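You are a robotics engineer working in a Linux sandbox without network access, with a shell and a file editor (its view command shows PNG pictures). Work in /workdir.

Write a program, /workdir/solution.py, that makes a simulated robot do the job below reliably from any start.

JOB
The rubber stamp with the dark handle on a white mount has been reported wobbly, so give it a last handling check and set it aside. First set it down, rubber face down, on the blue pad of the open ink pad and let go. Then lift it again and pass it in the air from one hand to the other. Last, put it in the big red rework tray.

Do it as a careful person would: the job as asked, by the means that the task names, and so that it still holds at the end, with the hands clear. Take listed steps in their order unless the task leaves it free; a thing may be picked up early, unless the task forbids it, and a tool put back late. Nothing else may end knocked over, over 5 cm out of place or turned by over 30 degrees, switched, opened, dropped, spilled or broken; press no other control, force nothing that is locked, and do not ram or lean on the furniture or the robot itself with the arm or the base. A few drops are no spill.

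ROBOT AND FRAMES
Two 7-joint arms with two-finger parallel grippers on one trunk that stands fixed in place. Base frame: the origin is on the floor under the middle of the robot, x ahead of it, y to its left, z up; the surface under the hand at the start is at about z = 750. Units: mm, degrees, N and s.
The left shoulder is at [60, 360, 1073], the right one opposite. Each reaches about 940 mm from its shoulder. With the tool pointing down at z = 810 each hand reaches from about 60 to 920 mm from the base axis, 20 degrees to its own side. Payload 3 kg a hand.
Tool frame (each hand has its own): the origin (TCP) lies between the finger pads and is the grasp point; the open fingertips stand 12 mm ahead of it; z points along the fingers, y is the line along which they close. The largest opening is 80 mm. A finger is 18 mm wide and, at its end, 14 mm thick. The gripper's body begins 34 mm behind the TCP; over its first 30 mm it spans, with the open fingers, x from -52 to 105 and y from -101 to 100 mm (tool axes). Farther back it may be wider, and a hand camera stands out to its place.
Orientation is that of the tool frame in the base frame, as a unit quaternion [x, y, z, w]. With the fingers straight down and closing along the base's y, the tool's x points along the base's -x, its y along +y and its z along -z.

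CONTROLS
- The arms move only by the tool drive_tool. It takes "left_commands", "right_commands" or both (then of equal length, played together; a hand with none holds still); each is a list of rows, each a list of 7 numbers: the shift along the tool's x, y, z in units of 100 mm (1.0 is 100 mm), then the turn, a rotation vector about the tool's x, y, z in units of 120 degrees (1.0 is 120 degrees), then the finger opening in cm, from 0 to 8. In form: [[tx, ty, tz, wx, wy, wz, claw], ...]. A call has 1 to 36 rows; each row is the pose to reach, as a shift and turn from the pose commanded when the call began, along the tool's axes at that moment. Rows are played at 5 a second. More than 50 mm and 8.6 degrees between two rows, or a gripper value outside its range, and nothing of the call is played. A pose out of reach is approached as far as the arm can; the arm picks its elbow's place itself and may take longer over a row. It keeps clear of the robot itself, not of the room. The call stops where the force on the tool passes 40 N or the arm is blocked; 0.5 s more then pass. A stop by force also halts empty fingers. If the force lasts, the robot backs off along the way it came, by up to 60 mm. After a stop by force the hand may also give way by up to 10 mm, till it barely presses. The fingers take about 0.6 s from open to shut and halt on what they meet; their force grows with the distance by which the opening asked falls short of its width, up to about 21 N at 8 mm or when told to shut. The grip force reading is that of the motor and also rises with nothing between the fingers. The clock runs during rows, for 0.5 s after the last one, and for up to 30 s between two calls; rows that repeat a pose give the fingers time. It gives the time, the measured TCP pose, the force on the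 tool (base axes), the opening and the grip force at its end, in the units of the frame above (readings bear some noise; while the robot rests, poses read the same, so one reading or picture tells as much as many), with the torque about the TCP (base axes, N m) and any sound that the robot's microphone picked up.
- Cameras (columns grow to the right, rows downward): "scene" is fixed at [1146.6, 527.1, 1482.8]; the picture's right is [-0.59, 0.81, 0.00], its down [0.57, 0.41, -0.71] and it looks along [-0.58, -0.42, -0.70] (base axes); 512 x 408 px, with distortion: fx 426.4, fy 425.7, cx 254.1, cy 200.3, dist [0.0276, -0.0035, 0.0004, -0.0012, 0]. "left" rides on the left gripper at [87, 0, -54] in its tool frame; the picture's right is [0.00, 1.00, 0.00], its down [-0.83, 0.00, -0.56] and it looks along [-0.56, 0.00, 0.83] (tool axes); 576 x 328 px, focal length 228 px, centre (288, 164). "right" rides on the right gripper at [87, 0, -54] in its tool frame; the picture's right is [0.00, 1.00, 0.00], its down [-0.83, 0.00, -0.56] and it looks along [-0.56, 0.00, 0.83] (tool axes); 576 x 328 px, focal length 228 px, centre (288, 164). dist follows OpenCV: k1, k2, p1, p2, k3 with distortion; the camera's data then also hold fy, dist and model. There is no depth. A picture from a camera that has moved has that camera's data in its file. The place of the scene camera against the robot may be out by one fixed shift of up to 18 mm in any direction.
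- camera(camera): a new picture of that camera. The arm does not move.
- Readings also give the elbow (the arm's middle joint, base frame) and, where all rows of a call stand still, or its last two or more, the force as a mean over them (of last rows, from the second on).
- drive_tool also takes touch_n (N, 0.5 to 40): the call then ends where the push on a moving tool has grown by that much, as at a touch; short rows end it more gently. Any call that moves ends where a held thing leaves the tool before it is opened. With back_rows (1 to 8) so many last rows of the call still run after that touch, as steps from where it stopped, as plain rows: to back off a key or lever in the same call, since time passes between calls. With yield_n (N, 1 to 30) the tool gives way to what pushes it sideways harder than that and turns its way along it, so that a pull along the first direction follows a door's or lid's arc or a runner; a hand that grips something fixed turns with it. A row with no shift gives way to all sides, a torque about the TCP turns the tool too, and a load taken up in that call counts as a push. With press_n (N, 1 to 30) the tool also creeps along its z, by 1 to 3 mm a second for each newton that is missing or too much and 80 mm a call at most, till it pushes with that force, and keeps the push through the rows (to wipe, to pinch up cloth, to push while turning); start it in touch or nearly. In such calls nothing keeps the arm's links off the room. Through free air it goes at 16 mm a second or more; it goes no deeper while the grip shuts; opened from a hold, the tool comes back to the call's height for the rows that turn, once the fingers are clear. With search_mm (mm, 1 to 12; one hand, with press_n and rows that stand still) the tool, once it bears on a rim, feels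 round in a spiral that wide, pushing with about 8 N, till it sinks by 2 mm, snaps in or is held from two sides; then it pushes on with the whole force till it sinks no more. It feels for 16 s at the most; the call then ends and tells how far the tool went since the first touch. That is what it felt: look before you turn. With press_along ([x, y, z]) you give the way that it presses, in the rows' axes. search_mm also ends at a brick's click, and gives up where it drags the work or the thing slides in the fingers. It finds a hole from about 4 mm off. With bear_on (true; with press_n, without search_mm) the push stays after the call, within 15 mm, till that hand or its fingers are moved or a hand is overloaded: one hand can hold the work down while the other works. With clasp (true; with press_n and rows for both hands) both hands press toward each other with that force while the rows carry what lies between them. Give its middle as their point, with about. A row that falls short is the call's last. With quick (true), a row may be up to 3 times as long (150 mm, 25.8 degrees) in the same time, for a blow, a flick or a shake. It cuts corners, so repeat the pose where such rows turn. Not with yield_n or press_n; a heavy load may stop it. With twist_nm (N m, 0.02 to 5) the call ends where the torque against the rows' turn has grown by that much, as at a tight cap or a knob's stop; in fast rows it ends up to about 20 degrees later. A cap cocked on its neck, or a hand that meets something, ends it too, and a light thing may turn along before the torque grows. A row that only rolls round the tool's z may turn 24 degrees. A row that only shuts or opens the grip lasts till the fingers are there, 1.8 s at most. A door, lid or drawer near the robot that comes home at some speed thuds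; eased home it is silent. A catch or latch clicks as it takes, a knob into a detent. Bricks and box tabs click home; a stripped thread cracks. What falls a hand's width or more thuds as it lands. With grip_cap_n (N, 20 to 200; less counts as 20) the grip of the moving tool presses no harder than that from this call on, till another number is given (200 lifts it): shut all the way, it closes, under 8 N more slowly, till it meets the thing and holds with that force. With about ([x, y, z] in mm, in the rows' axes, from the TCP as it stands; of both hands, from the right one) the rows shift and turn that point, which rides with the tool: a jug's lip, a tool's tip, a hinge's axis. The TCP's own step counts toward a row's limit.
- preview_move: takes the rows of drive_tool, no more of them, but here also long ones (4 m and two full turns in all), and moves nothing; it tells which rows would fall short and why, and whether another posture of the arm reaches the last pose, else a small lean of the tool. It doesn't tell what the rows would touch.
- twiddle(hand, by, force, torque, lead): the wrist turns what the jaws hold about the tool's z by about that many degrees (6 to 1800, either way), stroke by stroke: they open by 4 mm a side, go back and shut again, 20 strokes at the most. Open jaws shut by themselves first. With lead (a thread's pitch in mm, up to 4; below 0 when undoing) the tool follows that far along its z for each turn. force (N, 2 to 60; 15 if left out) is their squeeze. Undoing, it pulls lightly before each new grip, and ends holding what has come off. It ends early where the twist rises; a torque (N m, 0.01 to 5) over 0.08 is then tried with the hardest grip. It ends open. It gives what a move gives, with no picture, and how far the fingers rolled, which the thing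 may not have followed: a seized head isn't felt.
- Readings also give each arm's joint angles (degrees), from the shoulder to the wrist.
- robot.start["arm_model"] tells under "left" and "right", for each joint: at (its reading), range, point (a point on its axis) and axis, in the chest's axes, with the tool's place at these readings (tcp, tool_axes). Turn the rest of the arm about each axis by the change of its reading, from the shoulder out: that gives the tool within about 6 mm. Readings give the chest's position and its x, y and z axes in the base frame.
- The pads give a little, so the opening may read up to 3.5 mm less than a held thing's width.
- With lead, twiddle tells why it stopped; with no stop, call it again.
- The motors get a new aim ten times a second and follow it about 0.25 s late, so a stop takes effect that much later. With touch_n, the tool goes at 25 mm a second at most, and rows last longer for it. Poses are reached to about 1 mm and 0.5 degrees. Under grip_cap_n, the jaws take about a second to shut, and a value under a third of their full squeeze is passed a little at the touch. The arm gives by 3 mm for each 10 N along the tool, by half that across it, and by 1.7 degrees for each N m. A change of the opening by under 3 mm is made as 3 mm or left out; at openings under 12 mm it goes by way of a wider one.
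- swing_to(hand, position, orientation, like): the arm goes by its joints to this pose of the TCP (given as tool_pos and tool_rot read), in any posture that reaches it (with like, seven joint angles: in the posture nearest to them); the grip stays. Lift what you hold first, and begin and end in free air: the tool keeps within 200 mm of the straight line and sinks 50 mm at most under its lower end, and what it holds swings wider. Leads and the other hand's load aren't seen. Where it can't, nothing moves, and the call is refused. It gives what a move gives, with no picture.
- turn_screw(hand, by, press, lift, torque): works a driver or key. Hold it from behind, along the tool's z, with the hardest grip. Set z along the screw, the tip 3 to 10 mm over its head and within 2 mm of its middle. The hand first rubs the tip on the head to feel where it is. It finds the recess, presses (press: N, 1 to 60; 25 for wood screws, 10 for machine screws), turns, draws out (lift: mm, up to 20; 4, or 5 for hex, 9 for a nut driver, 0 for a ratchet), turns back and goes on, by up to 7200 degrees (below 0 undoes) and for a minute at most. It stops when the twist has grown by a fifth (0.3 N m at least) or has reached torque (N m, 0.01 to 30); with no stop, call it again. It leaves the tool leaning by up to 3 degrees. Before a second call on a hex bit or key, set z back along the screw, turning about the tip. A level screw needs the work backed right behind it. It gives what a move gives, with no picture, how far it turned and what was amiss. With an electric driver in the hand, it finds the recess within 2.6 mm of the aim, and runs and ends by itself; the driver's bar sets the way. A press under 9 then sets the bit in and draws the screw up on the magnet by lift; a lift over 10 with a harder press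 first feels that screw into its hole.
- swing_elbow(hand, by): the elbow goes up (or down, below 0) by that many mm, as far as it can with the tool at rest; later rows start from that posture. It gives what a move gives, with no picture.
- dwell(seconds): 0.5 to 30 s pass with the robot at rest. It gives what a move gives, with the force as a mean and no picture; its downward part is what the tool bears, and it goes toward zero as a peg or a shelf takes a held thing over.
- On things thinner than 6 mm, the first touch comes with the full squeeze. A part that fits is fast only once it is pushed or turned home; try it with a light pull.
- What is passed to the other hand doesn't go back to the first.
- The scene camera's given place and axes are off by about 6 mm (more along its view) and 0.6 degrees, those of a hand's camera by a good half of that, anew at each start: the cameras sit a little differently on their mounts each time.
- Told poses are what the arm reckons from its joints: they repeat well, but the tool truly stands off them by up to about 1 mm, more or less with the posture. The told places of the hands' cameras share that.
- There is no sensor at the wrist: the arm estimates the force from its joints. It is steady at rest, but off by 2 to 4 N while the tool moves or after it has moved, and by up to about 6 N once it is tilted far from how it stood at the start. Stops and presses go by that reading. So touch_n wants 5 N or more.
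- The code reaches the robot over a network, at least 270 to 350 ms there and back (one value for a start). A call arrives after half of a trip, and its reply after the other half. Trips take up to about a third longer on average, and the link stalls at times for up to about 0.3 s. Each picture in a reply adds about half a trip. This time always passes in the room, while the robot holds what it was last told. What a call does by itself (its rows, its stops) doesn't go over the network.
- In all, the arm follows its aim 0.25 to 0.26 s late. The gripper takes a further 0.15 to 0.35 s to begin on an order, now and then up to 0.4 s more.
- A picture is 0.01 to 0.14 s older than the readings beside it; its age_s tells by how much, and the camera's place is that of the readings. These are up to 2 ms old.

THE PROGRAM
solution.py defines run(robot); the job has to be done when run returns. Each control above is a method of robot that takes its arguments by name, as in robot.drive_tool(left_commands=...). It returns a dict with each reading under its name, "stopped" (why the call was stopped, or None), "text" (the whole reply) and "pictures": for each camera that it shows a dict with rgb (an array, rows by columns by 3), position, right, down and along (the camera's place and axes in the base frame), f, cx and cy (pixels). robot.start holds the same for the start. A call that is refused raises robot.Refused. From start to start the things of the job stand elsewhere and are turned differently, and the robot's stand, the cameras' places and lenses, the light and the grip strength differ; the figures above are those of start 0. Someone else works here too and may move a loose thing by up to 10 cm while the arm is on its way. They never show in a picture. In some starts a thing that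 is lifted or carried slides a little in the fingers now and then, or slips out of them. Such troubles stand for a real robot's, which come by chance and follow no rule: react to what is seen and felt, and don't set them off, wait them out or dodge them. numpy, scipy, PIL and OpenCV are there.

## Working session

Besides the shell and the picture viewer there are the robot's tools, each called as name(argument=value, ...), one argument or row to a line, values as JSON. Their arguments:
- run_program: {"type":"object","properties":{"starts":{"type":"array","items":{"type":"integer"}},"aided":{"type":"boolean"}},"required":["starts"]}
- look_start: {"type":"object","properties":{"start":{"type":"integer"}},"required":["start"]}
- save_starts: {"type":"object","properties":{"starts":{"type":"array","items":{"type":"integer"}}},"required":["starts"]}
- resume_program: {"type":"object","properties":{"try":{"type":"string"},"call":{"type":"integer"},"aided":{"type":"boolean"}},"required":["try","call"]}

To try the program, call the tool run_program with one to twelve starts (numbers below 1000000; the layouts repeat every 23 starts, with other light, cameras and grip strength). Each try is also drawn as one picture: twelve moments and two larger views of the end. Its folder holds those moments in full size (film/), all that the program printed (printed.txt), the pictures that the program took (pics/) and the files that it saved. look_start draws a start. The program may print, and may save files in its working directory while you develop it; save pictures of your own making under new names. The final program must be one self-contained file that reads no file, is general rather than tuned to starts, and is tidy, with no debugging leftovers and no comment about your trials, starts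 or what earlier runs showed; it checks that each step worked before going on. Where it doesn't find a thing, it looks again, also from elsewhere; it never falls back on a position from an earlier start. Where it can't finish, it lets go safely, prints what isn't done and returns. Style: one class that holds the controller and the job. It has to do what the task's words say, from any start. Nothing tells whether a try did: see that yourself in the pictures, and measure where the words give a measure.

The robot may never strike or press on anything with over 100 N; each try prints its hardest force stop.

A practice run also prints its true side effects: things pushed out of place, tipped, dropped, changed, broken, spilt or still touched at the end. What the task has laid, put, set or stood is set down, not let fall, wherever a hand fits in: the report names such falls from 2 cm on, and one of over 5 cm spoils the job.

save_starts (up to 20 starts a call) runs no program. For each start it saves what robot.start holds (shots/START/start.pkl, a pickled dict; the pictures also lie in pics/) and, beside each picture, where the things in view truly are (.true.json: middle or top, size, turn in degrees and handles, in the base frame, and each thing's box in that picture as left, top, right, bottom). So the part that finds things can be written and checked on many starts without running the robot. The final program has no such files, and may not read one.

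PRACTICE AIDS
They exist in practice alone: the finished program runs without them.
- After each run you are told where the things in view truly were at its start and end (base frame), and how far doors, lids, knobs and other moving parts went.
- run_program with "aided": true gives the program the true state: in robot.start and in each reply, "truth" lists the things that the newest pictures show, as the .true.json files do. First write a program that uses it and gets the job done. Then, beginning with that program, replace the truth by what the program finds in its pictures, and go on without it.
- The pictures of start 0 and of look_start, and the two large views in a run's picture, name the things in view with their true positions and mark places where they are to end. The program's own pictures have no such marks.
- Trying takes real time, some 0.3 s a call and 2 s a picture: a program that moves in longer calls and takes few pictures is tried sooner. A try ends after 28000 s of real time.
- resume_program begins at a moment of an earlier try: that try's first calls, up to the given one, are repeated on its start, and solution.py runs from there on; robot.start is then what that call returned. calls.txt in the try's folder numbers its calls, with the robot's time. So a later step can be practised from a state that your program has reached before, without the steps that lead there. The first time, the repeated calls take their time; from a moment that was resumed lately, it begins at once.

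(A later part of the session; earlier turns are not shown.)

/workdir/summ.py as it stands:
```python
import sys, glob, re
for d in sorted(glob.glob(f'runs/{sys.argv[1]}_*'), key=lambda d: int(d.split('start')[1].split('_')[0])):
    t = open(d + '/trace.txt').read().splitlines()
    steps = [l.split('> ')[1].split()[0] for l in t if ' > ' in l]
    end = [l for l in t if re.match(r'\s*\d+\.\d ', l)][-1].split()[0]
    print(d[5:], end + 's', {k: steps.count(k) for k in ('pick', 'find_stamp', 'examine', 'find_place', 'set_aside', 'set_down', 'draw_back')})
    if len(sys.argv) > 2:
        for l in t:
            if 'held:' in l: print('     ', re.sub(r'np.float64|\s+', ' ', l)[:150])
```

run_program(
  starts=[0,2,3,4,5,6,7,8,9,10,11,12],
  aided=true,
)

```text
start 0: the program crashed; ended at 130 s after 77 calls; force stops 0; side effects: stamp is still touched; picture: runs/008_start0/film.png
truly, at the start (base frame, mm): rubber stamp middle [634.0, -235.0, 787.0], turned -149.0 degrees; ink pad top [509.0, 40.0, 764.0], turned 8.0 degrees; rework tray middle [610.0, 330.0, 785.0], turned 180.0 degrees; ink pad middle [504.0, 76.0, 758.0], turned 8.0 degrees; bench brush middle [700.0, -330.0, 767.0], turned -90.0 degrees; parts scale tare button middle [694.0, 15.0, 769.0], slid to -0.0 (shut 0.0, open 2.0); marker pen middle [760.0, -80.0, 759.0], turned -172.0 degrees; parts scale middle [780.0, 70.0, 759.0], turned -90.0 degrees; flux cleaner wick pot middle [890.0, -200.0, 799.0], turned 180.0 degrees
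truly, at the end (base frame, mm): rubber stamp middle [565.0, -86.0, 808.0], turned 75.0 degrees; ink pad top [509.0, 40.0, 764.0], turned 8.0 degrees; rework tray middle [610.0, 330.0, 785.0], turned 180.0 degrees; parts scale tare button middle [694.0, 15.0, 769.0], slid to -0.0 (shut 0.0, open 2.0); marker pen middle [760.0, -80.0, 759.0], turned -172.0 degrees; ink pad middle [504.0, 76.0, 758.0], turned 8.0 degrees; parts scale middle [780.0, 70.0, 759.0], turned -90.0 degrees; bench brush middle [700.0, -330.0, 767.0], turned -90.0 degrees; flux cleaner wick pot middle [890.0, -200.0, 799.0], turned 180.0 degrees; lot book middle [705.0, -470.0, 753.0], turned -90.0 degrees
truly, parts that move: parts scale tare button slides from 0 (shut) to 2 (open) mm: -0 at the start, -0 to -0 on the way, -0 at the end
Mishap: the stamp slipped out of the fingers.
Mishap: the stamp slipped out of the fingers.
Traceback (most recent call last):
  File "solution.py", line 1083, in run
    job.run()
    ~~~~~~~^^
  File "solution.py", line 1007, in run
    if self.attempt(self.work) or any(self.attempt(self.draw_back, self.work) for _ in range(9)):
                                  ~~~^^^^^^^^^^^^^^^^^^^^^^^^^^^^^^^^^^^^^^^^^^^^^^^^^^^^^^^^^^^
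  File "solution.py", line 1007, in <genexpr>
    if self.attempt(self.work) or any(self.attempt(self.draw_back, self.work) for _ in range(9)):
                                      ~~~~~~~~~~~~^^^^^^^^^^^^^^^^^^^^^^^^^^^
  File "solution.py", line 1000, in attempt
    step()
    ~~~~^^
  File "solution.py", line 983, in work
    sighting = None if self.inked else self.ink()
                                       ~~~~~~~~^^
  File "solution.py", line 1031, in g
    return f(self, *a, **k)
  File "solution.py", line 885, in ink
    self.hold_by_knob()
    ~~~~~~~~~~~~~~~~~^^
  File "solution.py", line 851, in hold_by_knob
    self.set_aside()
    ~~~~~~~~~~~~~~^^
  File "solution.py", line 1031, in g
    return f(self, *a, **k)
  File "solution.py", line 838, in set_aside
    goal = goals[np.argmin(self.obstruction(np.array(rows)) + costs)]
                           ~~~~~~~~~~~~~~~~^^^^^^^^^^^^^^^^
  File "solution.py", line 719, in obstruction
    free = np.max([sample(view["bench"] * view["clear"], project(view, points)) for view in self.views], 0)
                                                         ~~~~~~~^^^^^^^^^^^^^^
  File "solution.py", line 193, in project
    d = np.asarray(points, float) - view["position"]
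        ~~~~~~~~~~~~~~~~~~~~~~~~~~^~~~~~~~~~~~~~~~~~
ValueError: operands could not be broadcast together with shapes (0,) (3,)

start 2: the program ran to its end; ended at 194 s after 114 calls; force stops 0; side effects: none; picture: runs/008_start2/film.png
truly, at the start (base frame, mm): rubber stamp middle [544.0, -321.0, 787.0], turned 40.0 degrees; ink pad top [496.0, -97.0, 764.0], turned -25.0 degrees; rework tray middle [560.0, 355.0, 785.0], turned -160.0 degrees; bench brush middle [700.0, -380.0, 767.0], turned -90.0 degrees; marker pen middle [760.0, -130.0, 759.0], turned -172.0 degrees; ink pad middle [511.0, -64.0, 758.0], turned -25.0 degrees; parts scale tare button middle [694.0, -35.0, 769.0], slid to -0.0 (shut 0.0, open 2.0); flux cleaner wick pot middle [890.0, -250.0, 799.0], turned 180.0 degrees
truly, at the end (base frame, mm): rubber stamp middle [568.0, 328.0, 767.0], turned -160.0 degrees; ink pad top [496.0, -97.0, 764.0], turned -25.0 degrees; rework tray middle [560.0, 355.0, 785.0], turned -160.0 degrees; bench brush middle [700.0, -380.0, 767.0], turned -90.0 degrees; lot book middle [705.0, -520.0, 753.0], turned -90.0 degrees; parts scale middle [780.0, 20.0, 759.0], turned -90.0 degrees; parts scale tare button middle [694.0, -35.0, 769.0], slid to -0.0 (shut 0.0, open 2.0)
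truly, parts that move: parts scale tare button slides from 0 (shut) to 2 (open) mm: -0 at the start, -0 to -0 on the way, -0 at the end
Mishap: the stamp slipped out of the fingers.
Mishap: the stamp slipped out of the fingers.
Mishap: the stamp has slid in the fingers.
Done: the stamp was inked, passed from hand to hand and laid in the rework tray.

start 3: the program ran to its end; ended at 99 s after 55 calls; force stops 0; side effects: none; picture: runs/008_start3/film.png
truly, at the start (base frame, mm): rubber stamp middle [360.0, -235.0, 787.0], turned 174.0 degrees; ink pad top [442.0, -17.0, 764.0], turned -163.0 degrees; rework tray middle [670.0, 335.0, 785.0], turned -171.0 degrees; bench brush middle [650.0, -380.0, 767.0], turned -90.0 degrees; marker pen middle [710.0, -130.0, 759.0], turned -172.0 degrees; flux cleaner wick pot middle [840.0, -250.0, 799.0], turned 180.0 degrees; parts scale tare button middle [644.0, -35.0, 769.0], slid to -0.0 (shut 0.0, open 2.0); ink pad middle [452.0, -52.0, 758.0], turned -163.0 degrees; lot book middle [655.0, -520.0, 753.0], turned -90.0 degrees; parts scale middle [730.0, 20.0, 759.0], turned -90.0 degrees
truly, at the end (base frame, mm): rubber stamp middle [676.0, 307.0, 767.0], turned -171.0 degrees; ink pad top [442.0, -17.0, 764.0], turned -163.0 degrees; rework tray middle [670.0, 335.0, 785.0], turned -171.0 degrees; parts scale middle [730.0, 20.0, 759.0], turned -90.0 degrees; bench brush middle [650.0, -380.0, 767.0], turned -90.0 degrees; parts scale tare button middle [644.0, -35.0, 769.0], slid to -0.0 (shut 0.0, open 2.0); lot book middle [655.0, -520.0, 753.0], turned -90.0 degrees
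truly, parts that move: parts scale tare button slides from 0 (shut) to 2 (open) mm: -0 at the start, -0 to -0 on the way, -0 at the end
Done: the stamp was inked, passed from hand to hand and laid in the rework tray.

start 4: the program ran to its end; ended at 99 s after 56 calls; force stops 0; side effects: none; picture: runs/008_start4/film.png
truly, at the start (base frame, mm): rubber stamp middle [409.0, -296.0, 787.0], turned 70.0 degrees; ink pad top [577.0, -251.0, 764.0], turned 5.0 degrees; rework tray middle [765.0, 349.0, 785.0], turned 173.0 degrees; ink pad middle [574.0, -215.0, 758.0], turned 5.0 degrees; bench brush middle [700.0, -380.0, 767.0], turned -90.0 degrees; marker pen middle [760.0, -130.0, 759.0], turned -172.0 degrees; parts scale tare button middle [694.0, -35.0, 769.0], slid to -0.0 (shut 0.0, open 2.0); lot book middle [705.0, -520.0, 753.0], turned -90.0 degrees
truly, at the end (base frame, mm): rubber stamp middle [763.0, 322.0, 767.0], turned 174.0 degrees; ink pad top [577.0, -251.0, 764.0], turned 5.0 degrees; rework tray middle [765.0, 349.0, 785.0], turned 173.0 degrees; parts scale middle [780.0, 20.0, 759.0], turned -90.0 degrees; ink pad middle [574.0, -215.0, 758.0], turned 5.0 degrees; bench brush middle [700.0, -380.0, 767.0], turned -90.0 degrees; parts scale tare button middle [694.0, -35.0, 769.0], slid to -0.0 (shut 0.0, open 2.0); lot book middle [705.0, -520.0, 753.0], turned -90.0 degrees
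truly, parts that move: parts scale tare button slides from 0 (shut) to 2 (open) mm: -0 at the start, -0 to -0 on the way, -0 at the end
Done: the stamp was inked, passed from hand to hand and laid in the rework tray.

start 5: the program ran to its end; ended at 104 s after 57 calls; force stops 0; side effects: none; picture: runs/008_start5/film.png
truly, at the start (base frame, mm): rubber stamp middle [749.0, -172.0, 787.0], turned 145.0 degrees; ink pad top [553.0, -26.0, 764.0], turned 77.0 degrees; rework tray middle [587.0, 416.0, 785.0], turned 0.0 degrees; bench brush middle [750.0, -330.0, 767.0], turned -90.0 degrees; marker pen middle [810.0, -80.0, 759.0], turned -172.0 degrees; ink pad middle [518.0, -17.0, 758.0], turned 77.0 degrees; parts scale tare button middle [744.0, 15.0, 769.0], slid to -0.0 (shut 0.0, open 2.0); flux cleaner wick pot middle [940.0, -200.0, 799.0], turned 180.0 degrees; parts scale middle [830.0, 70.0, 759.0], turned -90.0 degrees; lot book middle [755.0, -470.0, 753.0], turned -90.0 degrees
truly, at the end (base frame, mm): rubber stamp middle [614.0, 415.0, 767.0], turned 90.0 degrees; ink pad top [553.0, -25.0, 764.0], turned 77.0 degrees; rework tray middle [587.0, 416.0, 785.0], turned 0.0 degrees; bench brush middle [750.0, -330.0, 767.0], turned -90.0 degrees
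truly, parts that move: parts scale tare button slides from 0 (shut) to 2 (open) mm: -0 at the start, -0 to -0 on the way, -0 at the end
Done: the stamp was inked, passed from hand to hand and laid in the rework tray.

start 6: the program ran to its end; ended at 97 s after 55 calls; force stops 0; side effects: none; picture: runs/008_start6/film.png
truly, at the start (base frame, mm): rubber stamp middle [668.0, -246.0, 787.0], turned 90.0 degrees; ink pad top [460.0, -115.0, 764.0], turned 5.0 degrees; rework tray middle [665.0, 345.0, 785.0], turned -100.0 degrees; ink pad middle [457.0, -79.0, 758.0], turned 5.0 degrees; parts scale middle [780.0, 20.0, 759.0], turned -90.0 degrees; parts scale tare button middle [694.0, -35.0, 769.0], slid to -0.0 (shut 0.0, open 2.0); bench brush middle [700.0, -380.0, 767.0], turned -90.0 degrees
truly, at the end (base frame, mm): rubber stamp middle [662.0, 322.0, 767.0], turned 170.0 degrees; ink pad top [460.0, -115.0, 764.0], turned 5.0 degrees; rework tray middle [665.0, 345.0, 785.0], turned -100.0 degrees; parts scale middle [780.0, 20.0, 759.0], turned -90.0 degrees; bench brush middle [700.0, -380.0, 767.0], turned -90.0 degrees; parts scale tare button middle [694.0, -35.0, 769.0], slid to -0.0 (shut 0.0, open 2.0); lot book middle [705.0, -520.0, 753.0], turned -90.0 degrees; ink pad middle [457.0, -79.0, 758.0], turned 5.0 degrees
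truly, parts that move: parts scale tare button slides from 0 (shut) to 2 (open) mm: -0 at the start, -0 to -0 on the way, -0 at the end
Done: the stamp was inked, passed from hand to hand and laid in the rework tray.

start 7: the program ran to its end; ended at 99 s after 54 calls; force stops 0; side effects: none; picture: runs/008_start7/film.png
truly, at the start (base frame, mm): rubber stamp middle [570.0, -223.0, 787.0], turned -98.0 degrees; ink pad top [663.0, -101.0, 764.0], turned 179.0 degrees; rework tray middle [862.0, 400.0, 785.0], turned -162.0 degrees; bench brush middle [750.0, -330.0, 767.0], turned -90.0 degrees; ink pad middle [662.0, -137.0, 758.0], turned 179.0 degrees; lot book middle [755.0, -470.0, 753.0], turned -90.0 degrees; marker pen middle [810.0, -80.0, 759.0], turned -172.0 degrees
truly, at the end (base frame, mm): rubber stamp middle [813.0, 355.0, 767.0], turned 19.0 degrees; ink pad top [663.0, -101.0, 764.0], turned 179.0 degrees; rework tray middle [862.0, 400.0, 785.0], turned -162.0 degrees; parts scale middle [830.0, 70.0, 759.0], turned -90.0 degrees; parts scale tare button middle [744.0, 15.0, 769.0], slid to -0.0 (shut 0.0, open 2.0); bench brush middle [750.0, -330.0, 767.0], turned -90.0 degrees
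truly, parts that move: parts scale tare button slides from 0 (shut) to 2 (open) mm: -0 at the start, -0 to -0 on the way, -0 at the end
Done: the stamp was inked, passed from hand to hand and laid in the rework tray.

start 8: the program ran to its end; ended at 98 s after 55 calls; force stops 0; side effects: none; picture: runs/008_start8/film.png
truly, at the start (base frame, mm): rubber stamp middle [438.0, -122.0, 787.0], turned 118.0 degrees; ink pad top [588.0, -189.0, 764.0], turned 154.0 degrees; rework tray middle [766.0, 287.0, 785.0], turned -174.0 degrees; ink pad middle [572.0, -222.0, 758.0], turned 154.0 degrees; bench brush middle [700.0, -380.0, 767.0], turned -90.0 degrees; parts scale tare button middle [694.0, -35.0, 769.0], slid to -0.0 (shut 0.0, open 2.0); parts scale middle [780.0, 20.0, 759.0], turned -90.0 degrees; marker pen middle [760.0, -130.0, 759.0], turned -172.0 degrees
truly, at the end (base frame, mm): rubber stamp middle [795.0, 295.0, 767.0], turned -84.0 degrees; ink pad top [588.0, -189.0, 764.0], turned 154.0 degrees; rework tray middle [766.0, 287.0, 785.0], turned -174.0 degrees; parts scale middle [780.0, 20.0, 759.0], turned -90.0 degrees; parts scale tare button middle [694.0, -35.0, 769.0], slid to -0.0 (shut 0.0, open 2.0); brass standoff middle [1029.0, 41.0, 767.0], turned 169.0 degrees; bench brush middle [700.0, -380.0, 767.0], turned -90.0 degrees; ink pad middle [572.0, -222.0, 758.0], turned 154.0 degrees; brass standoff middle [1029.0, 20.0, 767.0], turned -173.0 degrees; brass standoff middle [1065.0, 41.0, 767.0], turned 160.0 degrees; brass standoff middle [1029.0, -1.0, 767.0], turned -155.0 degrees; steel parts dish middle [1050.0, 20.0, 771.0], turned 180.0 degrees; lot book middle [705.0, -520.0, 753.0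], turned -90.0 degrees; brass standoff middle [1065.0, 20.0, 767.0], turned 178.0 degrees; brass standoff middle [1065.0, -1.0, 767.0], turned -164.0 degrees
truly, parts that move: parts scale tare button slides from 0 (shut) to 2 (open) mm: -0 at the start, -0 to -0 on the way, -0 at the end
Done: the stamp was inked, passed from hand to hand and laid in the rework tray.

start 9: the program ran to its end; ended at 99 s after 55 calls; force stops 0; side effects: none; picture: runs/008_start9/film.png
truly, at the start (base frame, mm): rubber stamp middle [467.0, -318.0, 787.0], turned -81.0 degrees; ink pad top [506.0, 27.0, 764.0], turned -124.0 degrees; rework tray middle [634.0, 380.0, 785.0], turned 93.0 degrees; bench brush middle [750.0, -330.0, 767.0], turned -90.0 degrees; parts scale tare button middle [744.0, 15.0, 769.0], slid to -0.0 (shut 0.0, open 2.0); marker pen middle [810.0, -80.0, 759.0], turned -172.0 degrees; ink pad middle [536.0, 7.0, 758.0], turned -124.0 degrees; flux cleaner wick pot middle [940.0, -200.0, 799.0], turned -180.0 degrees; parts scale middle [830.0, 70.0, 759.0], turned -90.0 degrees; lot book middle [755.0, -470.0, 753.0], turned -90.0 degrees
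truly, at the end (base frame, mm): rubber stamp middle [635.0, 354.0, 767.0], turned 2.0 degrees; ink pad top [506.0, 27.0, 764.0], turned -124.0 degrees; rework tray middle [634.0, 380.0, 785.0], turned 93.0 degrees; parts scale middle [830.0, 70.0, 759.0], turned -90.0 degrees; parts scale tare button middle [744.0, 15.0, 769.0], slid to -0.0 (shut 0.0, open 2.0); ink pad middle [536.0, 7.0, 758.0], turned -124.0 degrees; bench brush middle [750.0, -330.0, 767.0], turned -90.0 degrees
truly, parts that move: parts scale tare button slides from 0 (shut) to 2 (open) mm: -0 at the start, -0 to -0 on the way, -0 at the end
Done: the stamp was inked, passed from hand to hand and laid in the rework tray.

start 10: the program ran to its end; ended at 98 s after 56 calls; force stops 0; side effects: none; picture: runs/008_start10/film.png
truly, at the start (base frame, mm): rubber stamp middle [500.0, -21.0, 787.0], turned 167.0 degrees; ink pad top [642.0, -212.0, 764.0], turned 3.0 degrees; rework tray middle [599.0, 410.0, 785.0], turned -161.0 degrees; ink pad middle [640.0, -177.0, 758.0], turned 3.0 degrees; parts scale tare button middle [744.0, 15.0, 769.0], slid to -0.0 (shut 0.0, open 2.0); marker pen middle [810.0, -80.0, 759.0], turned -172.0 degrees; bench brush middle [750.0, -330.0, 767.0], turned -90.0 degrees
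truly, at the end (base frame, mm): rubber stamp middle [608.0, 383.0, 767.0], turned -161.0 degrees; ink pad top [642.0, -212.0, 764.0], turned 3.0 degrees; rework tray middle [599.0, 410.0, 785.0], turned -161.0 degrees; ink pad middle [640.0, -177.0, 758.0], turned 3.0 degrees; bench brush middle [750.0, -330.0, 767.0], turned -90.0 degrees; parts scale middle [830.0, 70.0, 759.0], turned -90.0 degrees; parts scale tare button middle [744.0, 15.0, 769.0], slid to -0.0 (shut 0.0, open 2.0)
truly, parts that move: parts scale tare button slides from 0 (shut) to 2 (open) mm: -0 at the start, -0 to -0 on the way, -0 at the end
Done: the stamp was inked, passed from hand to hand and laid in the rework tray.

start 11: the program ran to its end; ended at 98 s after 55 calls; force stops 0; side effects: none; picture: runs/008_start11/film.png
truly, at the start (base frame, mm): rubber stamp middle [462.0, -378.0, 787.0], turned 129.0 degrees; ink pad top [523.0, -246.0, 764.0], turned 51.0 degrees; rework tray middle [591.0, 283.0, 785.0], turned 4.0 degrees; ink pad middle [495.0, -223.0, 758.0], turned 51.0 degrees; bench brush middle [700.0, -380.0, 767.0], turned -90.0 degrees; parts scale tare button middle [694.0, -35.0, 769.0], slid to -0.0 (shut 0.0, open 2.0); lot book middle [705.0, -520.0, 753.0], turned -90.0 degrees; parts scale middle [780.0, 20.0, 759.0], turned -90.0 degrees; marker pen middle [760.0, -130.0, 759.0], turned -172.0 degrees
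truly, at the end (base frame, mm): rubber stamp middle [591.0, 255.0, 767.0], turned -176.0 degrees; ink pad top [523.0, -246.0, 764.0], turned 51.0 degrees; rework tray middle [591.0, 283.0, 785.0], turned 4.0 degrees; parts scale middle [780.0, 20.0, 759.0], turned -90.0 degrees; parts scale tare button middle [694.0, -35.0, 769.0], slid to -0.0 (shut 0.0, open 2.0); ink pad middle [495.0, -223.0, 758.0], turned 51.0 degrees; bench brush middle [700.0, -380.0, 767.0], turned -90.0 degrees; lot book middle [705.0, -520.0, 753.0], turned -90.0 degrees
truly, parts that move: parts scale tare button slides from 0 (shut) to 2 (open) mm: -0 at the start, -0 to -0 on the way, -0 at the end
Done: the stamp was inked, passed from hand to hand and laid in the rework tray.

start 12: the program ran to its end; ended at 96 s after 55 calls; force stops 0; side effects: none; picture: runs/008_start12/film.png
truly, at the start (base frame, mm): rubber stamp middle [356.0, -305.0, 787.0], turned 110.0 degrees; ink pad top [495.0, -26.0, 764.0], turned -34.0 degrees; rework tray middle [552.0, 361.0, 785.0], turned 168.0 degrees; marker pen middle [710.0, -130.0, 759.0], turned -172.0 degrees; parts scale tare button middle [644.0, -35.0, 769.0], slid to -0.0 (shut 0.0, open 2.0); flux cleaner wick pot middle [840.0, -250.0, 799.0], turned 180.0 degrees; bench brush middle [650.0, -380.0, 767.0], turned -90.0 degrees; parts scale middle [730.0, 20.0, 759.0], turned -90.0 degrees; ink pad middle [515.0, 4.0, 758.0], turned -34.0 degrees
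truly, at the end (base frame, mm): rubber stamp middle [573.0, 357.0, 767.0], turned -103.0 degrees; ink pad top [495.0, -26.0, 764.0], turned -34.0 degrees; rework tray middle [552.0, 361.0, 785.0], turned 168.0 degrees; bench brush middle [650.0, -380.0, 767.0], turned -90.0 degrees; lot book middle [655.0, -520.0, 753.0], turned -90.0 degrees; ink pad middle [515.0, 4.0, 758.0], turned -34.0 degrees; parts scale middle [730.0, 20.0, 759.0], turned -90.0 degrees; parts scale tare button middle [644.0, -35.0, 769.0], slid to -0.0 (shut 0.0, open 2.0)
truly, parts that move: parts scale tare button slides from 0 (shut) to 2 (open) mm: -0 at the start, -0 to -0 on the way, -0 at the end
Done: the stamp was inked, passed from hand to hand and laid in the rework tray.
```

```bash
cd /workdir && python3 summ.py 008 && cat runs/008_start0/trace.txt | sed 's/np.float64//g' | cut -c1-190
```

```text
008_start0 129.0s {'pick': 4, 'find_stamp': 4, 'examine': 4, 'find_place': 1, 'set_aside': 3, 'set_down': 1, 'draw_back': 2}
008_start2 193.1s {'pick': 5, 'find_stamp': 4, 'examine': 4, 'find_place': 1, 'set_aside': 1, 'set_down': 3, 'draw_back': 3}
008_start3 98.6s {'pick': 2, 'find_stamp': 1, 'examine': 1, 'find_place': 1, 'set_aside': 0, 'set_down': 2, 'draw_back': 0}
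008_start4 98.2s {'pick': 2, 'find_stamp': 1, 'examine': 1, 'find_place': 1, 'set_aside': 0, 'set_down': 2, 'draw_back': 0}
008_start5 103.7s {'pick': 2, 'find_stamp': 1, 'examine': 1, 'find_place': 1, 'set_aside': 0, 'set_down': 2, 'draw_back': 0}
008_start6 96.4s {'pick': 2, 'find_stamp': 1, 'examine': 1, 'find_place': 1, 'set_aside': 0, 'set_down': 2, 'draw_back': 0}
008_start7 98.5s {'pick': 2, 'find_stamp': 1, 'examine': 1, 'find_place': 1, 'set_aside': 0, 'set_down': 2, 'draw_back': 0}
008_start8 97.3s {'pick': 2, 'find_stamp': 1, 'examine': 1, 'find_place': 1, 'set_aside': 0, 'set_down': 2, 'draw_back': 0}
008_start9 98.5s {'pick': 2, 'find_stamp': 1, 'examine': 1, 'find_place': 1, 'set_aside': 0, 'set_down': 2, 'draw_back': 0}
008_start10 97.3s {'pick': 2, 'find_stamp': 1, 'examine': 1, 'find_place': 1, 'set_aside': 0, 'set_down': 2, 'draw_back': 0}
008_start11 97.1s {'pick': 2, 'find_stamp': 1, 'examine': 1, 'find_place': 1, 'set_aside': 0, 'set_down': 2, 'draw_back': 0}
008_start12 95.3s {'pick': 2, 'find_stamp': 1, 'examine': 1, 'find_place': 1, 'set_aside': 0, 'set_down': 2, 'draw_back': 0}
   2.5     r n=7 at [ 450.5 -399.7 1079.9] err 0.6 w 79.9 F [-0.1, 0.1, -0.3] q [  2 -28  -7 145  -4  63  -3]  
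   2.5 > find_place tray left
   4.9     l n=4 at [ 607.1  331.5 1070. ] err 0.5 w 79.9 F [-0.8, 0.6, -0.1] q [ 5 15 -2 96  0 93  0]  
         see tray 0.97 0.94 ([611.0, 330.0], 180)
   7.2     l n=4 at [ 450.   399.4 1079.8] err 0.6 w 79.9 F [0.0, -0.1, 0.5] q [  1 -28  -6 145  -3  63  -3]  
   7.2 > ink
   7.2 > pick right
   7.2 > find_stamp right
   9.5     r n=6 at [ 520.  -210.2 1070. ] err 0.2 w 79.9 F [1.1, 0.4, 0.6] q [ 13   4   6 111   0  89   0]  
         see ink pad 0.97 1.0 ([506.0, 41.0], 9)
   9.5 > examine right
  13.0     r n=8 at [ 633.7 -234.4  901. ] err 1.1 w 79.9 F [0.7, 1.1, -0.6] q [ 12  20   1 119  -1  41  31]  
  16.6     r n=10 at [ 634.3 -235.6  899.5] err 0.9 w 79.9 F [1.3, 0.1, -1.8] q [  1  20  12 119  -6  42 -37]  
         stamp [ 633.8 -235.1  748.2] tilt 0 ('TRUE-err', [-0.0, -0.1, -1.8], (0.4), 'tilt', 0) grip (25.5, 0, (0.46), (0.3))
  20.6     r n=10 at [ 634.5 -234.7  861.1] err 0.7 w 60.0 F [0.8, -0.3, -0.1] q [ -9  26  22 119 -15  38 -99]  
  24.1     r n=11 at [ 633.7 -234.8  807.1] err 0.5 w 60.0 F [0.2, 0.6, -0.1] q [ -7  33  19 118 -19  32 -96] {'touch_n': 7} 
  26.7     r n=2 at [ 633.7 -234.9  807.3] err 0.2 w 25.7 F [0.3, 0.5, -0.1] q [ -7  33  19 118 -19  32 -96]  
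  28.1     r n=3 at [ 633.4 -234.9  852.4] err 0.3 w 25.7 F [0.8, -0.5, -2.0] q [ -9  27  22 119 -16  37 -98]  
         held: knob [ 0.3  0.2 -0.8] axis [0.1 0.1] x [0.0, -1.0, -0.0] like 0.59 ('TRUE-err', [-0.7, -0.3, -1.3], (-0.8), 'tilt', 1)
  28.1 > bring_over ink pad 47
  31.6     r n=11 at [514.   25.1 855.5] err 18.2 w 0.0 F [1.4, 0.1, -0.7] q [ 18  28  22 117 -17  38 -48]  stopped in row 11 (right hand): the held thing left the tool
  31.6 > draw_back
  33.2     r n=4 at [513.7  25.3 925. ] err 0.5 w 0.0 F [2.5, 0.0, -1.5] q [ 16  20  26 117 -12  46 -51]  
  35.2 > ink
  35.2 > pick right
  35.2 > find_stamp right
  38.4     r n=12 at [ 514.3   24.5 1070.4] err 0.6 w 79.9 F [1.4, 0.2, 0.1] q [26 26 18 81 -6 98  5]  
         see ink pad 0.89 1.0 ([507.0, 40.0], 9)
  38.4 > examine right
  41.8     r n=8 at [533.6  -0.1 900.6] err 1.9 w 79.9 F [0.3, 0.5, -0.8] q [ 25  21  12 117  -6  42  34]  
  45.6     r n=10 at [535.8   1.  898.9] err 1.2 w 79.9 F [1.7, 0.7, -1.4] q [ 15  23  23 116 -13  43 -31]  
         stamp [539.6 -29.  759.2] tilt 73 ('TRUE-err', [-0.3, -0.0, -1.8], (-0.3), 'tilt', 73) grip (57.5, -73, (0.13), (0.0))
  48.3     r n=3 at [540.1 -19.5 863. ] err 0.8 w 79.9 F [0.6, 0.5, -0.9] q [ 10  27  25 118 -17  40 -52]  
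  49.4     r n=1 at [539.5 -17.9 821.7] err 1.7 w 79.9 F [0.9, -0.1, 0.0] q [ 12  32  23 117 -20  36 -50]  
  53.1     r n=12 at [538.1 -20.3 765.9] err 1.2 w 79.9 F [0.2, -0.1, -0.2] q [ 15  38  19 116 -24  29 -46] {'touch_n': 7} 
  56.0     r n=2 at [538.1 -20.3 765.9] err 0.0 w 57.6 F [0.3, -0.1, -0.2] q [ 15  38  19 116 -24  29 -46]  
  57.4     r n=3 at [538.1 -21.  810.5] err 0.8 w 58.6 F [0.7, 0.7, -1.7] q [ 13  33  22 118 -21  33 -48]  
         held: knob [-47.9   0.3 -12.1] axis [-72.5   0.2] x [0.0, 1.0, -0.0] like 0.04 ('TRUE-err', [6.3, 0.1, 43.0], (-0.8), 'tilt', 73)
  57.4 > set_aside
  59.0     r n=1 at [538.2 -20.4 811.7] err 4.2 w 0.0 F [0.3, 1.5, -1.3] q [ 13  32  22 118 -21  33 -48]  stopped in row 1 (right hand): the held thing left the tool;
  59.0 > draw_back
  60.6     r n=4 at [538.6 -20.7 882.1] err 0.5 w 0.0 F [1.4, -0.2, -1.5] q [ 10  24  26 119 -16  40 -52]  
  62.4 > ink
  62.4 > pick right
  62.4 > find_stamp right
  65.7     r n=12 at [ 539.3  -28.2 1069.3] err 1.2 w 79.9 F [1.7, 0.2, -1.4] q [19 23 20 86 -6 96  5]  
         see ink pad 0.87 1.0 ([507.0, 40.0], 9)
  65.7 > examine right
  69.0     r n=7 at [527.3  -0.9 901.2] err 1.5 w 79.9 F [0.7, -0.7, 0.3] q [ 22  21  16 118  -8  42  35]  
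  72.8     r n=10 at [530.2   1.4 899.4] err 1.5 w 79.9 F [0.5, -0.9, -0.5] q [ 12  23  26 117 -15  43 -30]  
         stamp [533.9 -29.3 759.8] tilt 73 ('TRUE-err', [-0.5, 0.5, -2.2], (-0.2), 'tilt', 73) grip (57.5, -73, (0.14), (0.0))
  75.8     r n=4 at [532.3 -18.9 862.7] err 0.7 w 79.9 F [1.2, 0.7, -1.3] q [  7  27  29 119 -19  39 -52]  
  77.0     r n=1 at [533.  -20.1 820.8] err 0.9 w 79.9 F [0.5, -0.8, -0.3] q [ 10  32  26 119 -23  35 -50]  
  80.7     r n=12 at [532.4 -19.5 765. ] err 0.6 w 79.9 F [0.7, 0.6, -1.0] q [ 12  39  22 117 -27  28 -47] {'touch_n': 7} 
  83.5     r n=2 at [532.4 -19.7 765.1] err 0.2 w 57.6 F [1.0, 0.4, -1.1] q [ 12  39  22 117 -27  29 -47]  
  85.0     r n=3 at [531.2 -19.3 810.5] err 1.3 w 57.6 F [1.2, -0.3, -1.5] q [ 10  33  25 119 -24  32 -49]  
         held: knob [-47.3   0.4 -11.7] axis [-72.9   0.2] x [0.0, 1.0, 0.0] like 0.35 ('TRUE-err', [-0.9, -0.1, -1.9], (-0.1), 'tilt', 72)
  85.0 > set_aside
  87.0     r n=1 at [531.2 -19.5 815.4] err 0.4 w 57.6 F [1.0, 0.1, -1.7] q [  9  32  26 119 -23  33 -50]  
  91.4     r n=18 at [540.3 -79.3 816.4] err 1.0 w 57.6 F [1.5, 1.0, -1.9] q [ 18  31  10 115   8  48  36]  
  92.4     r n=1 at [540.8 -79.6 811.9] err 0.9 w 57.6 F [0.8, 1.4, -0.5] q [ 18  31  10 115   8  47  36]  
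         held: knob [-47.3   0.4 -11.7] axis [-72.9   0.2] x [0.0, 1.0, 0.0] like 0.45 ('TRUE-err', [0.1, -0.1, -1.7], (-0.3), 'tilt', 90)
  92.4 > set_down 750.0
  93.9     r n=1 at [539.7 -80.5 797.5] err 1.4 w 57.6 F [1.5, 0.9, -0.7] q [ 17  33  10 115   8  46  35]  
  96.0     r n=6 at [539.9 -80.2 770.5] err 0.7 w 57.6 F [1.8, 0.4, 0.2] q [ 18  36  10 114   8  43  35] {'touch_n': 6} 
  98.5     r n=11 at [539.7 -79.8 764.6] err 6.4 w 57.6 F [1.3, 0.8, 0.5] q [ 18  37  10 114   8  42  35] {'touch_n': 5} stopped in row 8 (right hand): the force on the tool changed
 100.1     r n=2 at [539.7 -79.7 764.5] err 0.1 w 79.7 F [1.6, 0.8, 0.1] q [ 18  37  10 114   8  42  35]  
 101.8     r n=4 at [548.3 -81.7 818.2] err 0.3 w 79.7 F [1.6, 0.8, -0.7] q [ 18  31  10 114   8  49  36]  
 103.0     r n=2 at [548.6 -82.8 865.4] err 1.3 w 79.7 F [2.4, 0.4, -1.3] q [ 17  26  10 114   8  54  36]  
 105.6     r n=9 at [540.5 -79.9 949.9] err 0.5 w 79.7 F [1.2, -0.5, -1.2] q [ 16  11  15 124  -3  45   2]  
 105.6 > pick right
 105.6 > find_stamp right
 107.4     r n=4 at [ 527.9  -77.1 1070.3] err 1.4 w 79.7 F [2.4, 0.2, 0.1] q [18 15 16 96 -4 92  2]  
         see ink pad 0.99 1.0 ([507.0, 40.0], 7)
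 107.4 > examine right
 111.0     r n=8 at [558.1 -84.5 900. ] err 1.2 w 79.7 F [1.3, -0.6, 0.0] q [ 19  18  10 123  -5  40  34]  
 114.7     r n=10 at [561.6 -86.  899.9] err 0.9 w 79.7 F [0.5, 0.6, -0.3] q [  8  19  20 122 -10  41 -34]  
         stamp [529.8 -77.6 760.6] tilt 88 ('TRUE-err', [-0.4, -0.9, -1.4], (-0.5), 'tilt', 89) grip (25.5, 68, (0.67), (0.0))
 120.0     r n=16 at [605.2 -97.2 869.9] err 0.5 w 41.8 F [1.6, 1.3, 0.5] q [ -10   40   38  100  -12   63 -135]  
 121.2     r n=2 at [605.6 -97.5 817.4] err 0.6 w 41.8 F [2.2, 1.5, 0.5] q [  -8   45   35  100  -15   59 -134]  
 125.0     r n=12 at [587.5 -92.4 765.5] err 0.5 w 41.8 F [2.8, 1.8, 0.3] q [  -8   49   34  103  -16   52 -134] {'touch_n': 7} 
 127.6     r n=2 at [587.6 -92.5 765.5] err 0.1 w 25.7 F [2.7, 1.6, 0.3] q [  -8   49   34  103  -16   52 -134]  
 129.0     r n=3 at [586.9 -92.6 810.4] err 0.7 w 25.7 F [2.7, 1.4, -1.0] q [ -10   44   37  104  -14   55 -134]  
         held: knob [0.7 0.3 2.9] axis [68.5 -0.4] x [0.0, -1.0, 0.03] like 0.24 ('TRUE-err', [-0.3, -1.2, -1.1], (-0.2), 'tilt', 89)
 129.0 > set_aside
```

```bash
cd /workdir && cat runs/008_start2/trace.txt | sed 's/np.float64//g' | cut -c1-170 | head -130
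```

```text
   1.9     r n=5 at [ 450.1 -400.1 1080.2] err 0.2 w 80.0 F [-2.4, -1.9, -0.9] q [ -1 -28  -5 146  -2  62  -4]  
   1.9 > find_place tray left
   4.3     l n=4 at [ 543.   359.3 1070.1] err 0.9 w 80.0 F [-1.6, -0.2, -0.8] q [  0   4   0 111   0  89   0]  
         see tray 0.97 0.92 ([558.0, 355.0], 20)
   6.7     l n=4 at [ 450.9  399.8 1079.7] err 1.0 w 80.0 F [-0.2, -0.2, -1.5] q [ -2 -28  -3 145  -2  62  -4]  
   6.7 > ink
   6.7 > pick right
   6.7 > find_stamp right
   8.7     r n=6 at [ 519.6 -210.  1069.1] err 1.0 w 80.0 F [-1.8, -3.0, -1.7] q [ 10   4   8 111  -1  89   1]  
         see ink pad 0.97 1.0 ([496.0, -96.0], 154)
   8.7 > examine right
  12.5     r n=10 at [ 545.4 -321.1  900.5] err 1.4 w 80.0 F [-1.1, -3.3, -0.6] q [  3   6   1 140   0  34  30]  
  16.2     r n=10 at [ 544.1 -320.6  900.3] err 0.8 w 80.0 F [-0.8, -0.4, -1.3] q [ -1   6   6 140  -1  34 -39]  
         stamp [ 544.3 -321.3  750.1] tilt 0 ('TRUE-err', [0.4, -0.1, 0.1], (0.3), 'tilt', 0) grip (25.5, 0, (0.57), (0.0))
  20.3     r n=12 at [ 544.8 -320.1  863.3] err 0.8 w 60.1 F [-0.3, -2.1, 0.4] q [  -9   11   13  140   -6   29 -121]  
  23.9     r n=11 at [ 544.9 -321.2  808.4] err 0.5 w 60.1 F [-2.3, -1.1, -0.7] q [  -8   20   11  139  -10   22 -118] {'touch_n': 7} 
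  26.0     r n=2 at [ 544.8 -321.2  808.6] err 0.2 w 25.1 F [-2.2, -0.9, -0.6] q [  -8   20   11  139  -10   22 -118]  
  27.4     r n=3 at [ 544.  -321.9  853.7] err 1.1 w 25.1 F [-1.7, -2.2, -1.3] q [ -10   13   14  140   -6   28 -121]  
         held: knob [-0.4  0.  -0.9] axis [-0.3 -0.1] x [0.0, -1.0, 0.0] like 0.59 ('TRUE-err', [0.7, 0.4, 0.1], (0.1), 'tilt', 0)
  27.4 > bring_over ink pad 47
  29.5     r n=9 at [ 524.3 -224.5  853.6] err 131.8 w 0.0 F [-2.4, -2.4, 0.7] q [  2  12  13 141  -6  27 -81]  stopped in row 4 (right hand): the held thing left the too
  29.5 > draw_back
  31.1     r n=4 at [ 523.8 -224.6  923.1] err 0.7 w 0.0 F [-2.1, -3.2, -1.6] q [  2   3  15 140  -1  37 -84]  
  32.9 > ink
  32.9 > pick right
  32.9 > find_stamp right
  36.7     r n=15 at [ 524.6 -225.3 1069.4] err 1.1 w 80.0 F [-2.5, -2.2, 1.4] q [  3   4  13 111  -1  89   1]  
         see ink pad 0.99 1.0 ([495.0, -96.0], 155)
  36.7 > examine right
  40.3     r n=8 at [ 533.  -268.1  900.6] err 1.7 w 80.0 F [-2.2, -1.4, 0.2] q [  1   5  10 141  -1  34  31]  
  44.0     r n=10 at [ 534.2 -268.5  899.8] err 0.9 w 80.0 F [-2.6, -1.3, 0.3] q [ -3   6  14 140  -2  34 -39]  
         stamp [ 534.1 -269.4  749.6] tilt 0 ('TRUE-err', [1.2, 0.7, -0.4], (0.3), 'tilt', 0) grip (25.5, 0, (0.5), (0.0))
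  48.0     r n=10 at [ 534.3 -269.   862.5] err 0.7 w 60.1 F [-0.5, 0.9, -0.1] q [  -9   11   19  141   -9   29 -108]  
  51.6     r n=11 at [ 534.2 -269.2  808.9] err 0.4 w 60.1 F [0.6, -0.4, -0.6] q [  -7   20   16  140  -14   22 -104] {'touch_n': 7} 
  54.3     r n=2 at [ 534.2 -269.3  809.1] err 0.2 w 25.1 F [0.6, -0.5, 0.1] q [  -7   20   16  140  -14   22 -104]  
  55.8     r n=3 at [ 534.3 -269.6  853.8] err 0.4 w 25.1 F [-1.8, -0.9, -1.9] q [ -10   13   19  141   -9   27 -108]  
         held: knob [-0.2  0.1 -0.5] axis [-0.1  0. ] x [-0.0, -1.0, -0.0] like 0.59 ('TRUE-err', [0.1, 0.5, -0.2], (0.1), 'tilt', 0)
  55.8 > bring_over ink pad 47
  57.8     r n=9 at [ 517.6 -196.3  854.4] err 102.0 w 0.0 F [-2.0, -3.1, -1.2] q [  0  13  18 140  -8  27 -74]  stopped in row 4 (right hand): the held thing left the to
  57.8 > draw_back
  59.5     r n=4 at [ 517.2 -196.5  924.5] err 0.3 w 0.0 F [0.6, -0.8, -1.5] q [ -1   3  21 140  -1  37 -79]  
  61.3 > ink
  61.3 > pick right
  61.3 > find_stamp right
  64.9     r n=14 at [ 517.7 -196.2 1070.6] err 0.7 w 79.7 F [-1.0, -0.5, -1.5] q [  1   5  19 110  -1  89   2]  
         see ink pad 0.97 1.0 ([496.0, -96.0], 155)
  64.9 > examine right
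  68.8     r n=8 at [ 524.3 -230.6  899. ] err 1.0 w 79.7 F [-3.5, -1.3, 0.1] q [  0   6  15 141  -2  34  32]  
  72.7     r n=10 at [ 524.3 -230.4  900.1] err 0.9 w 79.7 F [-2.1, 0.7, -0.3] q [ -4   6  19 141  -3  34 -37]  
         stamp [ 523.9 -231.1  750.8] tilt 0 ('TRUE-err', [-0.2, -0.0, 0.8], (0.2), 'tilt', 0) grip (25.5, 0, (0.46), (0.0))
  76.8     r n=10 at [ 524.1 -231.1  864.3] err 0.5 w 59.5 F [-0.1, -0.7, 0.5] q [ -10   11   24  141  -10   28 -102]  
  80.5     r n=12 at [ 523.3 -230.6  808.4] err 1.0 w 59.5 F [-2.0, -0.9, -0.2] q [ -6  20  19 140 -18  22 -96] {'touch_n': 7} 
  82.6     r n=2 at [ 523.4 -230.7  808.6] err 0.2 w 25.1 F [-1.8, -1.4, 0.0] q [ -6  20  19 140 -18  22 -96]  
  84.0     r n=3 at [ 523.5 -230.9  853.6] err 0.2 w 25.1 F [-3.4, -2.0, -0.2] q [ -10   13   24  141  -11   28 -101]  
         held: knob [ 0.5 -0.7 -1.2] axis [-0.2  0.1] x [0.0, -1.0, -0.0] like 0.56 ('TRUE-err', [1.4, 0.1, 0.3], (0.1), 'tilt', 0)
  84.0 > bring_over ink pad 47
  86.9     r n=8 at [496. -95. 855.] err 0.8 w 25.1 F [-1.6, -1.3, -2.5] q [ 12  16  18 135 -10  30 -27]  
         held: knob [ 0.5 -0.7 -1.2] axis [-0.2  0.1] x [0.0, -1.0, -0.0] like 0.53 ('TRUE-err', [0.4, 0.3, 0.7], (0.1), 'tilt', 0)
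         see ink pad 0.99 0.68 ([496.0, -96.0], 155)
  86.9 > set_down 764.0
  89.6     r n=6 at [495.8 -95.2 827.7] err 0.4 w 25.1 F [-3.3, -1.8, -1.2] q [ 13  20  16 135 -13  26 -24] {'touch_n': 6} 
  91.8     r n=12 at [496.4 -95.4 822.9] err 8.6 w 25.1 F [-2.3, -1.4, 0.6] q [ 13  21  16 135 -13  26 -25] {'touch_n': 5} stopped in row 7 (right hand): the force on the
  93.4     r n=2 at [496.4 -95.4 822.9] err 0.0 w 49.0 F [-2.1, -1.4, 0.4] q [ 13  21  16 135 -13  26 -25]  
  95.0     r n=4 at [495.4 -95.3 877.7] err 1.1 w 49.0 F [-3.6, -0.2, -0.5] q [ 11  13  20 136  -7  33 -28]  
         see ink pad 0.98 0.63 ([496.0, -97.0], 155)
  96.8 > hand_over
  96.8 > pick right
         stamp [496.5 -95.3 763.4] tilt 1 ('TRUE-err', [0.8, -0.1, 0.6], (0.1), 'tilt', 0) grip (25.5, 0, (0.08), (0.0))
 101.2     r n=12 at [495.8 -96.7 821.4] err 0.8 w 60.1 F [-2.2, -2.5, -0.9] q [ 13  21  16 136 -14  24 -24] {'touch_n': 7} 
 103.3     r n=2 at [495.8 -96.6 821.6] err 0.2 w 25.1 F [-2.5, -2.3, -0.9] q [ 13  21  16 136 -14  24 -24]  
 104.7     r n=3 at [495.6 -96.7 867.1] err 0.5 w 25.1 F [-1.9, -1.6, -2.1] q [ 11  14  19 136  -9  30 -28]  
         held: knob [-0.6  0.1 -1.2] axis [ 0.  -0.2] x [0.0, -1.0, 0.0] like 0.54 ('TRUE-err', [-0.0, 1.1, -1.2], (0.9), 'tilt', 0)
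 108.0     r n=10 at [561.  -60.6 914.4] err 1.3 w 25.4 F [-2.1, -1.1, -2.7] q [ -31   29   58  129   46   25 -111]  
         held: knob [ 2.  -0.1 13.7] axis [-23.9   5.2] x [-0.03, -1.0, -0.09] like 0.66 ('TRUE-err', [0.2, 1.8, 0.4], (-2.2), 'tilt', 24)
 108.0 > draw_back
 109.6     r n=1 at [561.  -60.7 914.5] err 0.1 w 25.4 F [-2.1, -1.2, -2.5] q [ -31   29   58  129   46   25 -111]  
         held: knob [ 2.  -0.1 13.7] axis [-23.9   5.2] x [-0.03, -1.0, -0.09] like 0.65 ('TRUE-err', [0.2, 1.6, 0.4], (-2.3), 'tilt', 24)
 111.4 > hand_over
 111.4 > set_aside
 117.3     r n=22 at [ 540.7 -212.4  874.7] err 0.7 w 24.8 F [-3.1, -0.7, -0.3] q [ 22  10  -6 143 -24  18  62]  
 118.3     r n=1 at [ 540.4 -220.5  873. ] err 0.7 w 24.8 F [-2.3, -2.3, -0.9] q [ 25  10  -9 143 -29  19  72]  
         held: knob [ 1.5 -0.  15.2] axis [-24.6   9.1] x [-0.02, -0.99, -0.16] like 0.57 ('TRUE-err', [2.5, -1.1, -0.9], (1.5), 'tilt', 12)
 118.3 > set_down 750.0
 119.8     r n=1 at [ 539.1 -219.9  858.8] err 1.1 w 24.8 F [-1.5, -0.9, 0.1] q [ 25  12  -9 143 -30  16  73]  
 121.6     r n=5 at [ 540.4 -219.6  835. ] err 0.8 w 24.8 F [-1.4, -1.0, -1.3] q [ 26  16 -11 142 -33  14  77] {'touch_n': 6} 
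 124.1     r n=12 at [ 540.6 -219.9  828.2] err 6.7 w 24.8 F [-3.3, -1.4, -0.2] q [ 26  18 -12 142 -34  13  77] {'touch_n': 5} stopped in row 8 (right hand): the force on
 125.7     r n=2 at [ 540.6 -219.9  828.2] err 0.0 w 48.7 F [-3.3, -1.3, -0.2] q [ 26  18 -12 142 -34  13  77]  
 127.3     r n=4 at [ 533.3 -216.5  881.9] err 0.6 w 48.7 F [-3.1, -1.6, -1.6] q [ 25   8  -9 144 -29  20  72]  
 129.7     r n=8 at [ 539.5 -220.   949.6] err 0.6 w 48.7 F [0.0, -1.2, -0.9] q [ 18   2  -2 136   0  42   0]  
 129.7 > pick right
 129.7 > find_stamp right
 131.3     r n=4 at [ 530.1 -223.9 1070.3] err 1.1 w 79.7 F [-1.2, -0.6, -0.7] q [ 18   5  -1 110   0  89   0]  
         see ink pad 0.98 1.0 ([495.0, -96.0], 156)
 131.3 > examine right
 134.7     r n=8 at [ 527.2 -225.3  900.5] err 1.3 w 79.7 F [-0.6, -0.7, -0.5] q [ 18   6  -2 140   0  34  30]  
 138.4     r n=10 at [ 529.1 -225.1  900. ] err 0.7 w 79.7 F [-3.0, -2.2, -2.0] q [ 13   6   3 140   0  34 -40]  
         stamp [ 528.5 -225.2  749.6] tilt 0 ('TRUE-err', [0.7, 0.9, -0.4], (0.3), 'tilt', 0) grip (25.5, 0, (0.64), (0.0))
 143.0     r n=13 at [ 528.6 -225.   863.4] err 0.6 w 59.8 F [-1.5, 0.8, -0.4] q [   3   12   12  140   -6   30 -130]  
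 146.7     r n=12 at [ 528.8 -224.9  807.9] err 0.5 w 59.8 F [-1.6, -1.8, 2.0] q [   6   20    8  139   -8   22 -128] {'touch_n': 7} 
 148.8     r n=2 at [ 528.8 -225.   807.9] err 0.1 w 25.1 F [-1.1, -2.4, 2.2] q [   6   20    9  139   -8   22 -129]  
 150.2     r n=3 at [ 528.3 -225.4  852.5] err 0.8 w 25.4 F [-3.2, -1.5, -1.0] q [   4   13   11  140   -5   28 -131]  
         held: knob [-0.1 -0.1 -1.5] axis [-0.3 -0. ] x [-0.0, -1.0, 0.0] like 0.5 ('TRUE-err', [0.2, 0.7, 0.5], (0.1), 'tilt', 0)
 151.7     r n=1 at [ 528.3 -225.4  859.2] err 1.0 w 25.1 F [-1.1, -1.2, -0.1] q [   4   12   11  140   -4   29 -132]  
 155.4     r n=15 at [560.  -59.  913.8] err 1.6 w 25.1 F [-0.5, -1.6, -0.3] q [  -5   19   31  127   64   35 -121]  
         held: knob [-0.1 -0.1 -1.5] axis [-0.3 -0. ] x [-0.0, -1.0, 0.0] like 0.5 ('TRUE-err', [0.0, 0.8, 0.9], (0.3), 'tilt', 44)
 160.5     l n=19 at [559.6  82.2 987.6] err 0.6 w 80.0 F [-1.3, 0.4, -0.7] q [  27    7   -7  128   65   48 -116]  
 162.1     l n=4 at [559.5  15.3 920.8] err 0.3 w 80.0 F [1.0, -0.8, -0.4] q [  30   18   -2  123   75   40 -122]  
         held: knob [-0.1 -0.1 -1.5] axis [-0.3 -0. ] x [-0.0, -1.0, 0.0] like 0.54 ('TRUE-err', [0.1, 0.6, 0.7], (0.3), 'tilt', 44)
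 166.3     l n=12 at [560.3 -23.4 882.2] err 0.6 w 80.0 F [0.3, 0.4, -0.8] q [  32   26    1  118   78   37 -123] {'touch_n': 7} 
         held: knob [-0.1 -0.1 -1.5] axis [-0.3 -0. ] x [-0.0, -1.0, 0.0] like 0.46 ('TRUE-err', [0.1, 0.5, 0.7], (0.3), 'tilt', 44)
 168.9     l n=2 at [560.2 -23.5 882. ] err 0.2 w 57.7 F [-0.2, 0.7, -0.5] q [  32   26    1  118   78   37 -123]  
 170.7     r n=2 at [560.2 -59.3 913.6] err 0.0 w 70.4 F [-0.5, -2.2, -0.6] q [  -5   19   31  127   64   35 -121]  
 172.5     r n=5 at [ 560.3 -136.8  991.9] err 0.3 w 70.4 F [-3.0, -0.7, -1.9] q [ -12    5   27  131   59   50 -118]  
 172.5 > put_away
 176.9     r n=18 at [ 449.8 -400.2 1078.8] err 1.2 w 80.0 F [-1.3, -1.3, -1.0] q [-33 -31  25 145  14  64 -17]  
 176.9 > bring_over tray 150
 178.0     l n=1 at [560.2 -23.8 886.5] err 0.4 w 57.7 F [1.0, 0.1, -1.8] q [  32   25    1  118   78   37 -123]  
 181.4     l n=13 at [559.1 355.4 917.5] err 0.9 w 57.7 F [0.0, -1.7, -1.6] q [ 30   6 -29 137   4  38 -71]  
         held: knob [-49.1  -0.4   2.6] axis [-89.   -0.4] x [-0.01, 1.0, -0.0] like 0.34 ('TRUE-err', [0.2, 0.4, 0.1], (1.0), 'tilt', 89)
         see tray 1.02 0.52 ([559.0, 354.0], 20)
 181.4 > set_down 753.5
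 184.3     l n=6 at [559.1 352.7 800.6] err 0.9 w 57.7 F [0.7, -2.2, -0.8] q [ 26  24 -22 136  20  23 -83]  
 186.3     l n=6 at [558.  353.6 774.8] err 1.1 w 57.7 F [0.1, -1.8, -0.4] q [ 23  28 -19 135  23  20 -85] {'touch_n': 6} 
 188.5     l n=11 at [558.4 353.1 771.4] err 9.0 w 57.7 F [0.7, -2.4, 0.6] q [ 22  28 -18 135  24  20 -86] {'touch_n': 5} stopped in row 7 (left hand): the force on the t
 190.1     l n=2 at [558.4 353.1 771.4] err 0.0 w 79.7 F [0.8, -2.2, 0.0] q [ 22  28 -18 135  24  20 -86]  
 191.7     l n=4 at [558.7 353.6 825.7] err 1.1 w 79.7 F [0.0, -1.9, 0.1] q [ 26  20 -24 137  16  26 -80]  
 193.1     l n=3 at [558.6 353.9 920.1] err 0.3 w 79.7 F [1.1, -4.3, -1.1] q [ 30   6 -29 137   4  38 -71]  
         see tray 1.02 0.57 ([558.0, 354.0], 21)
```

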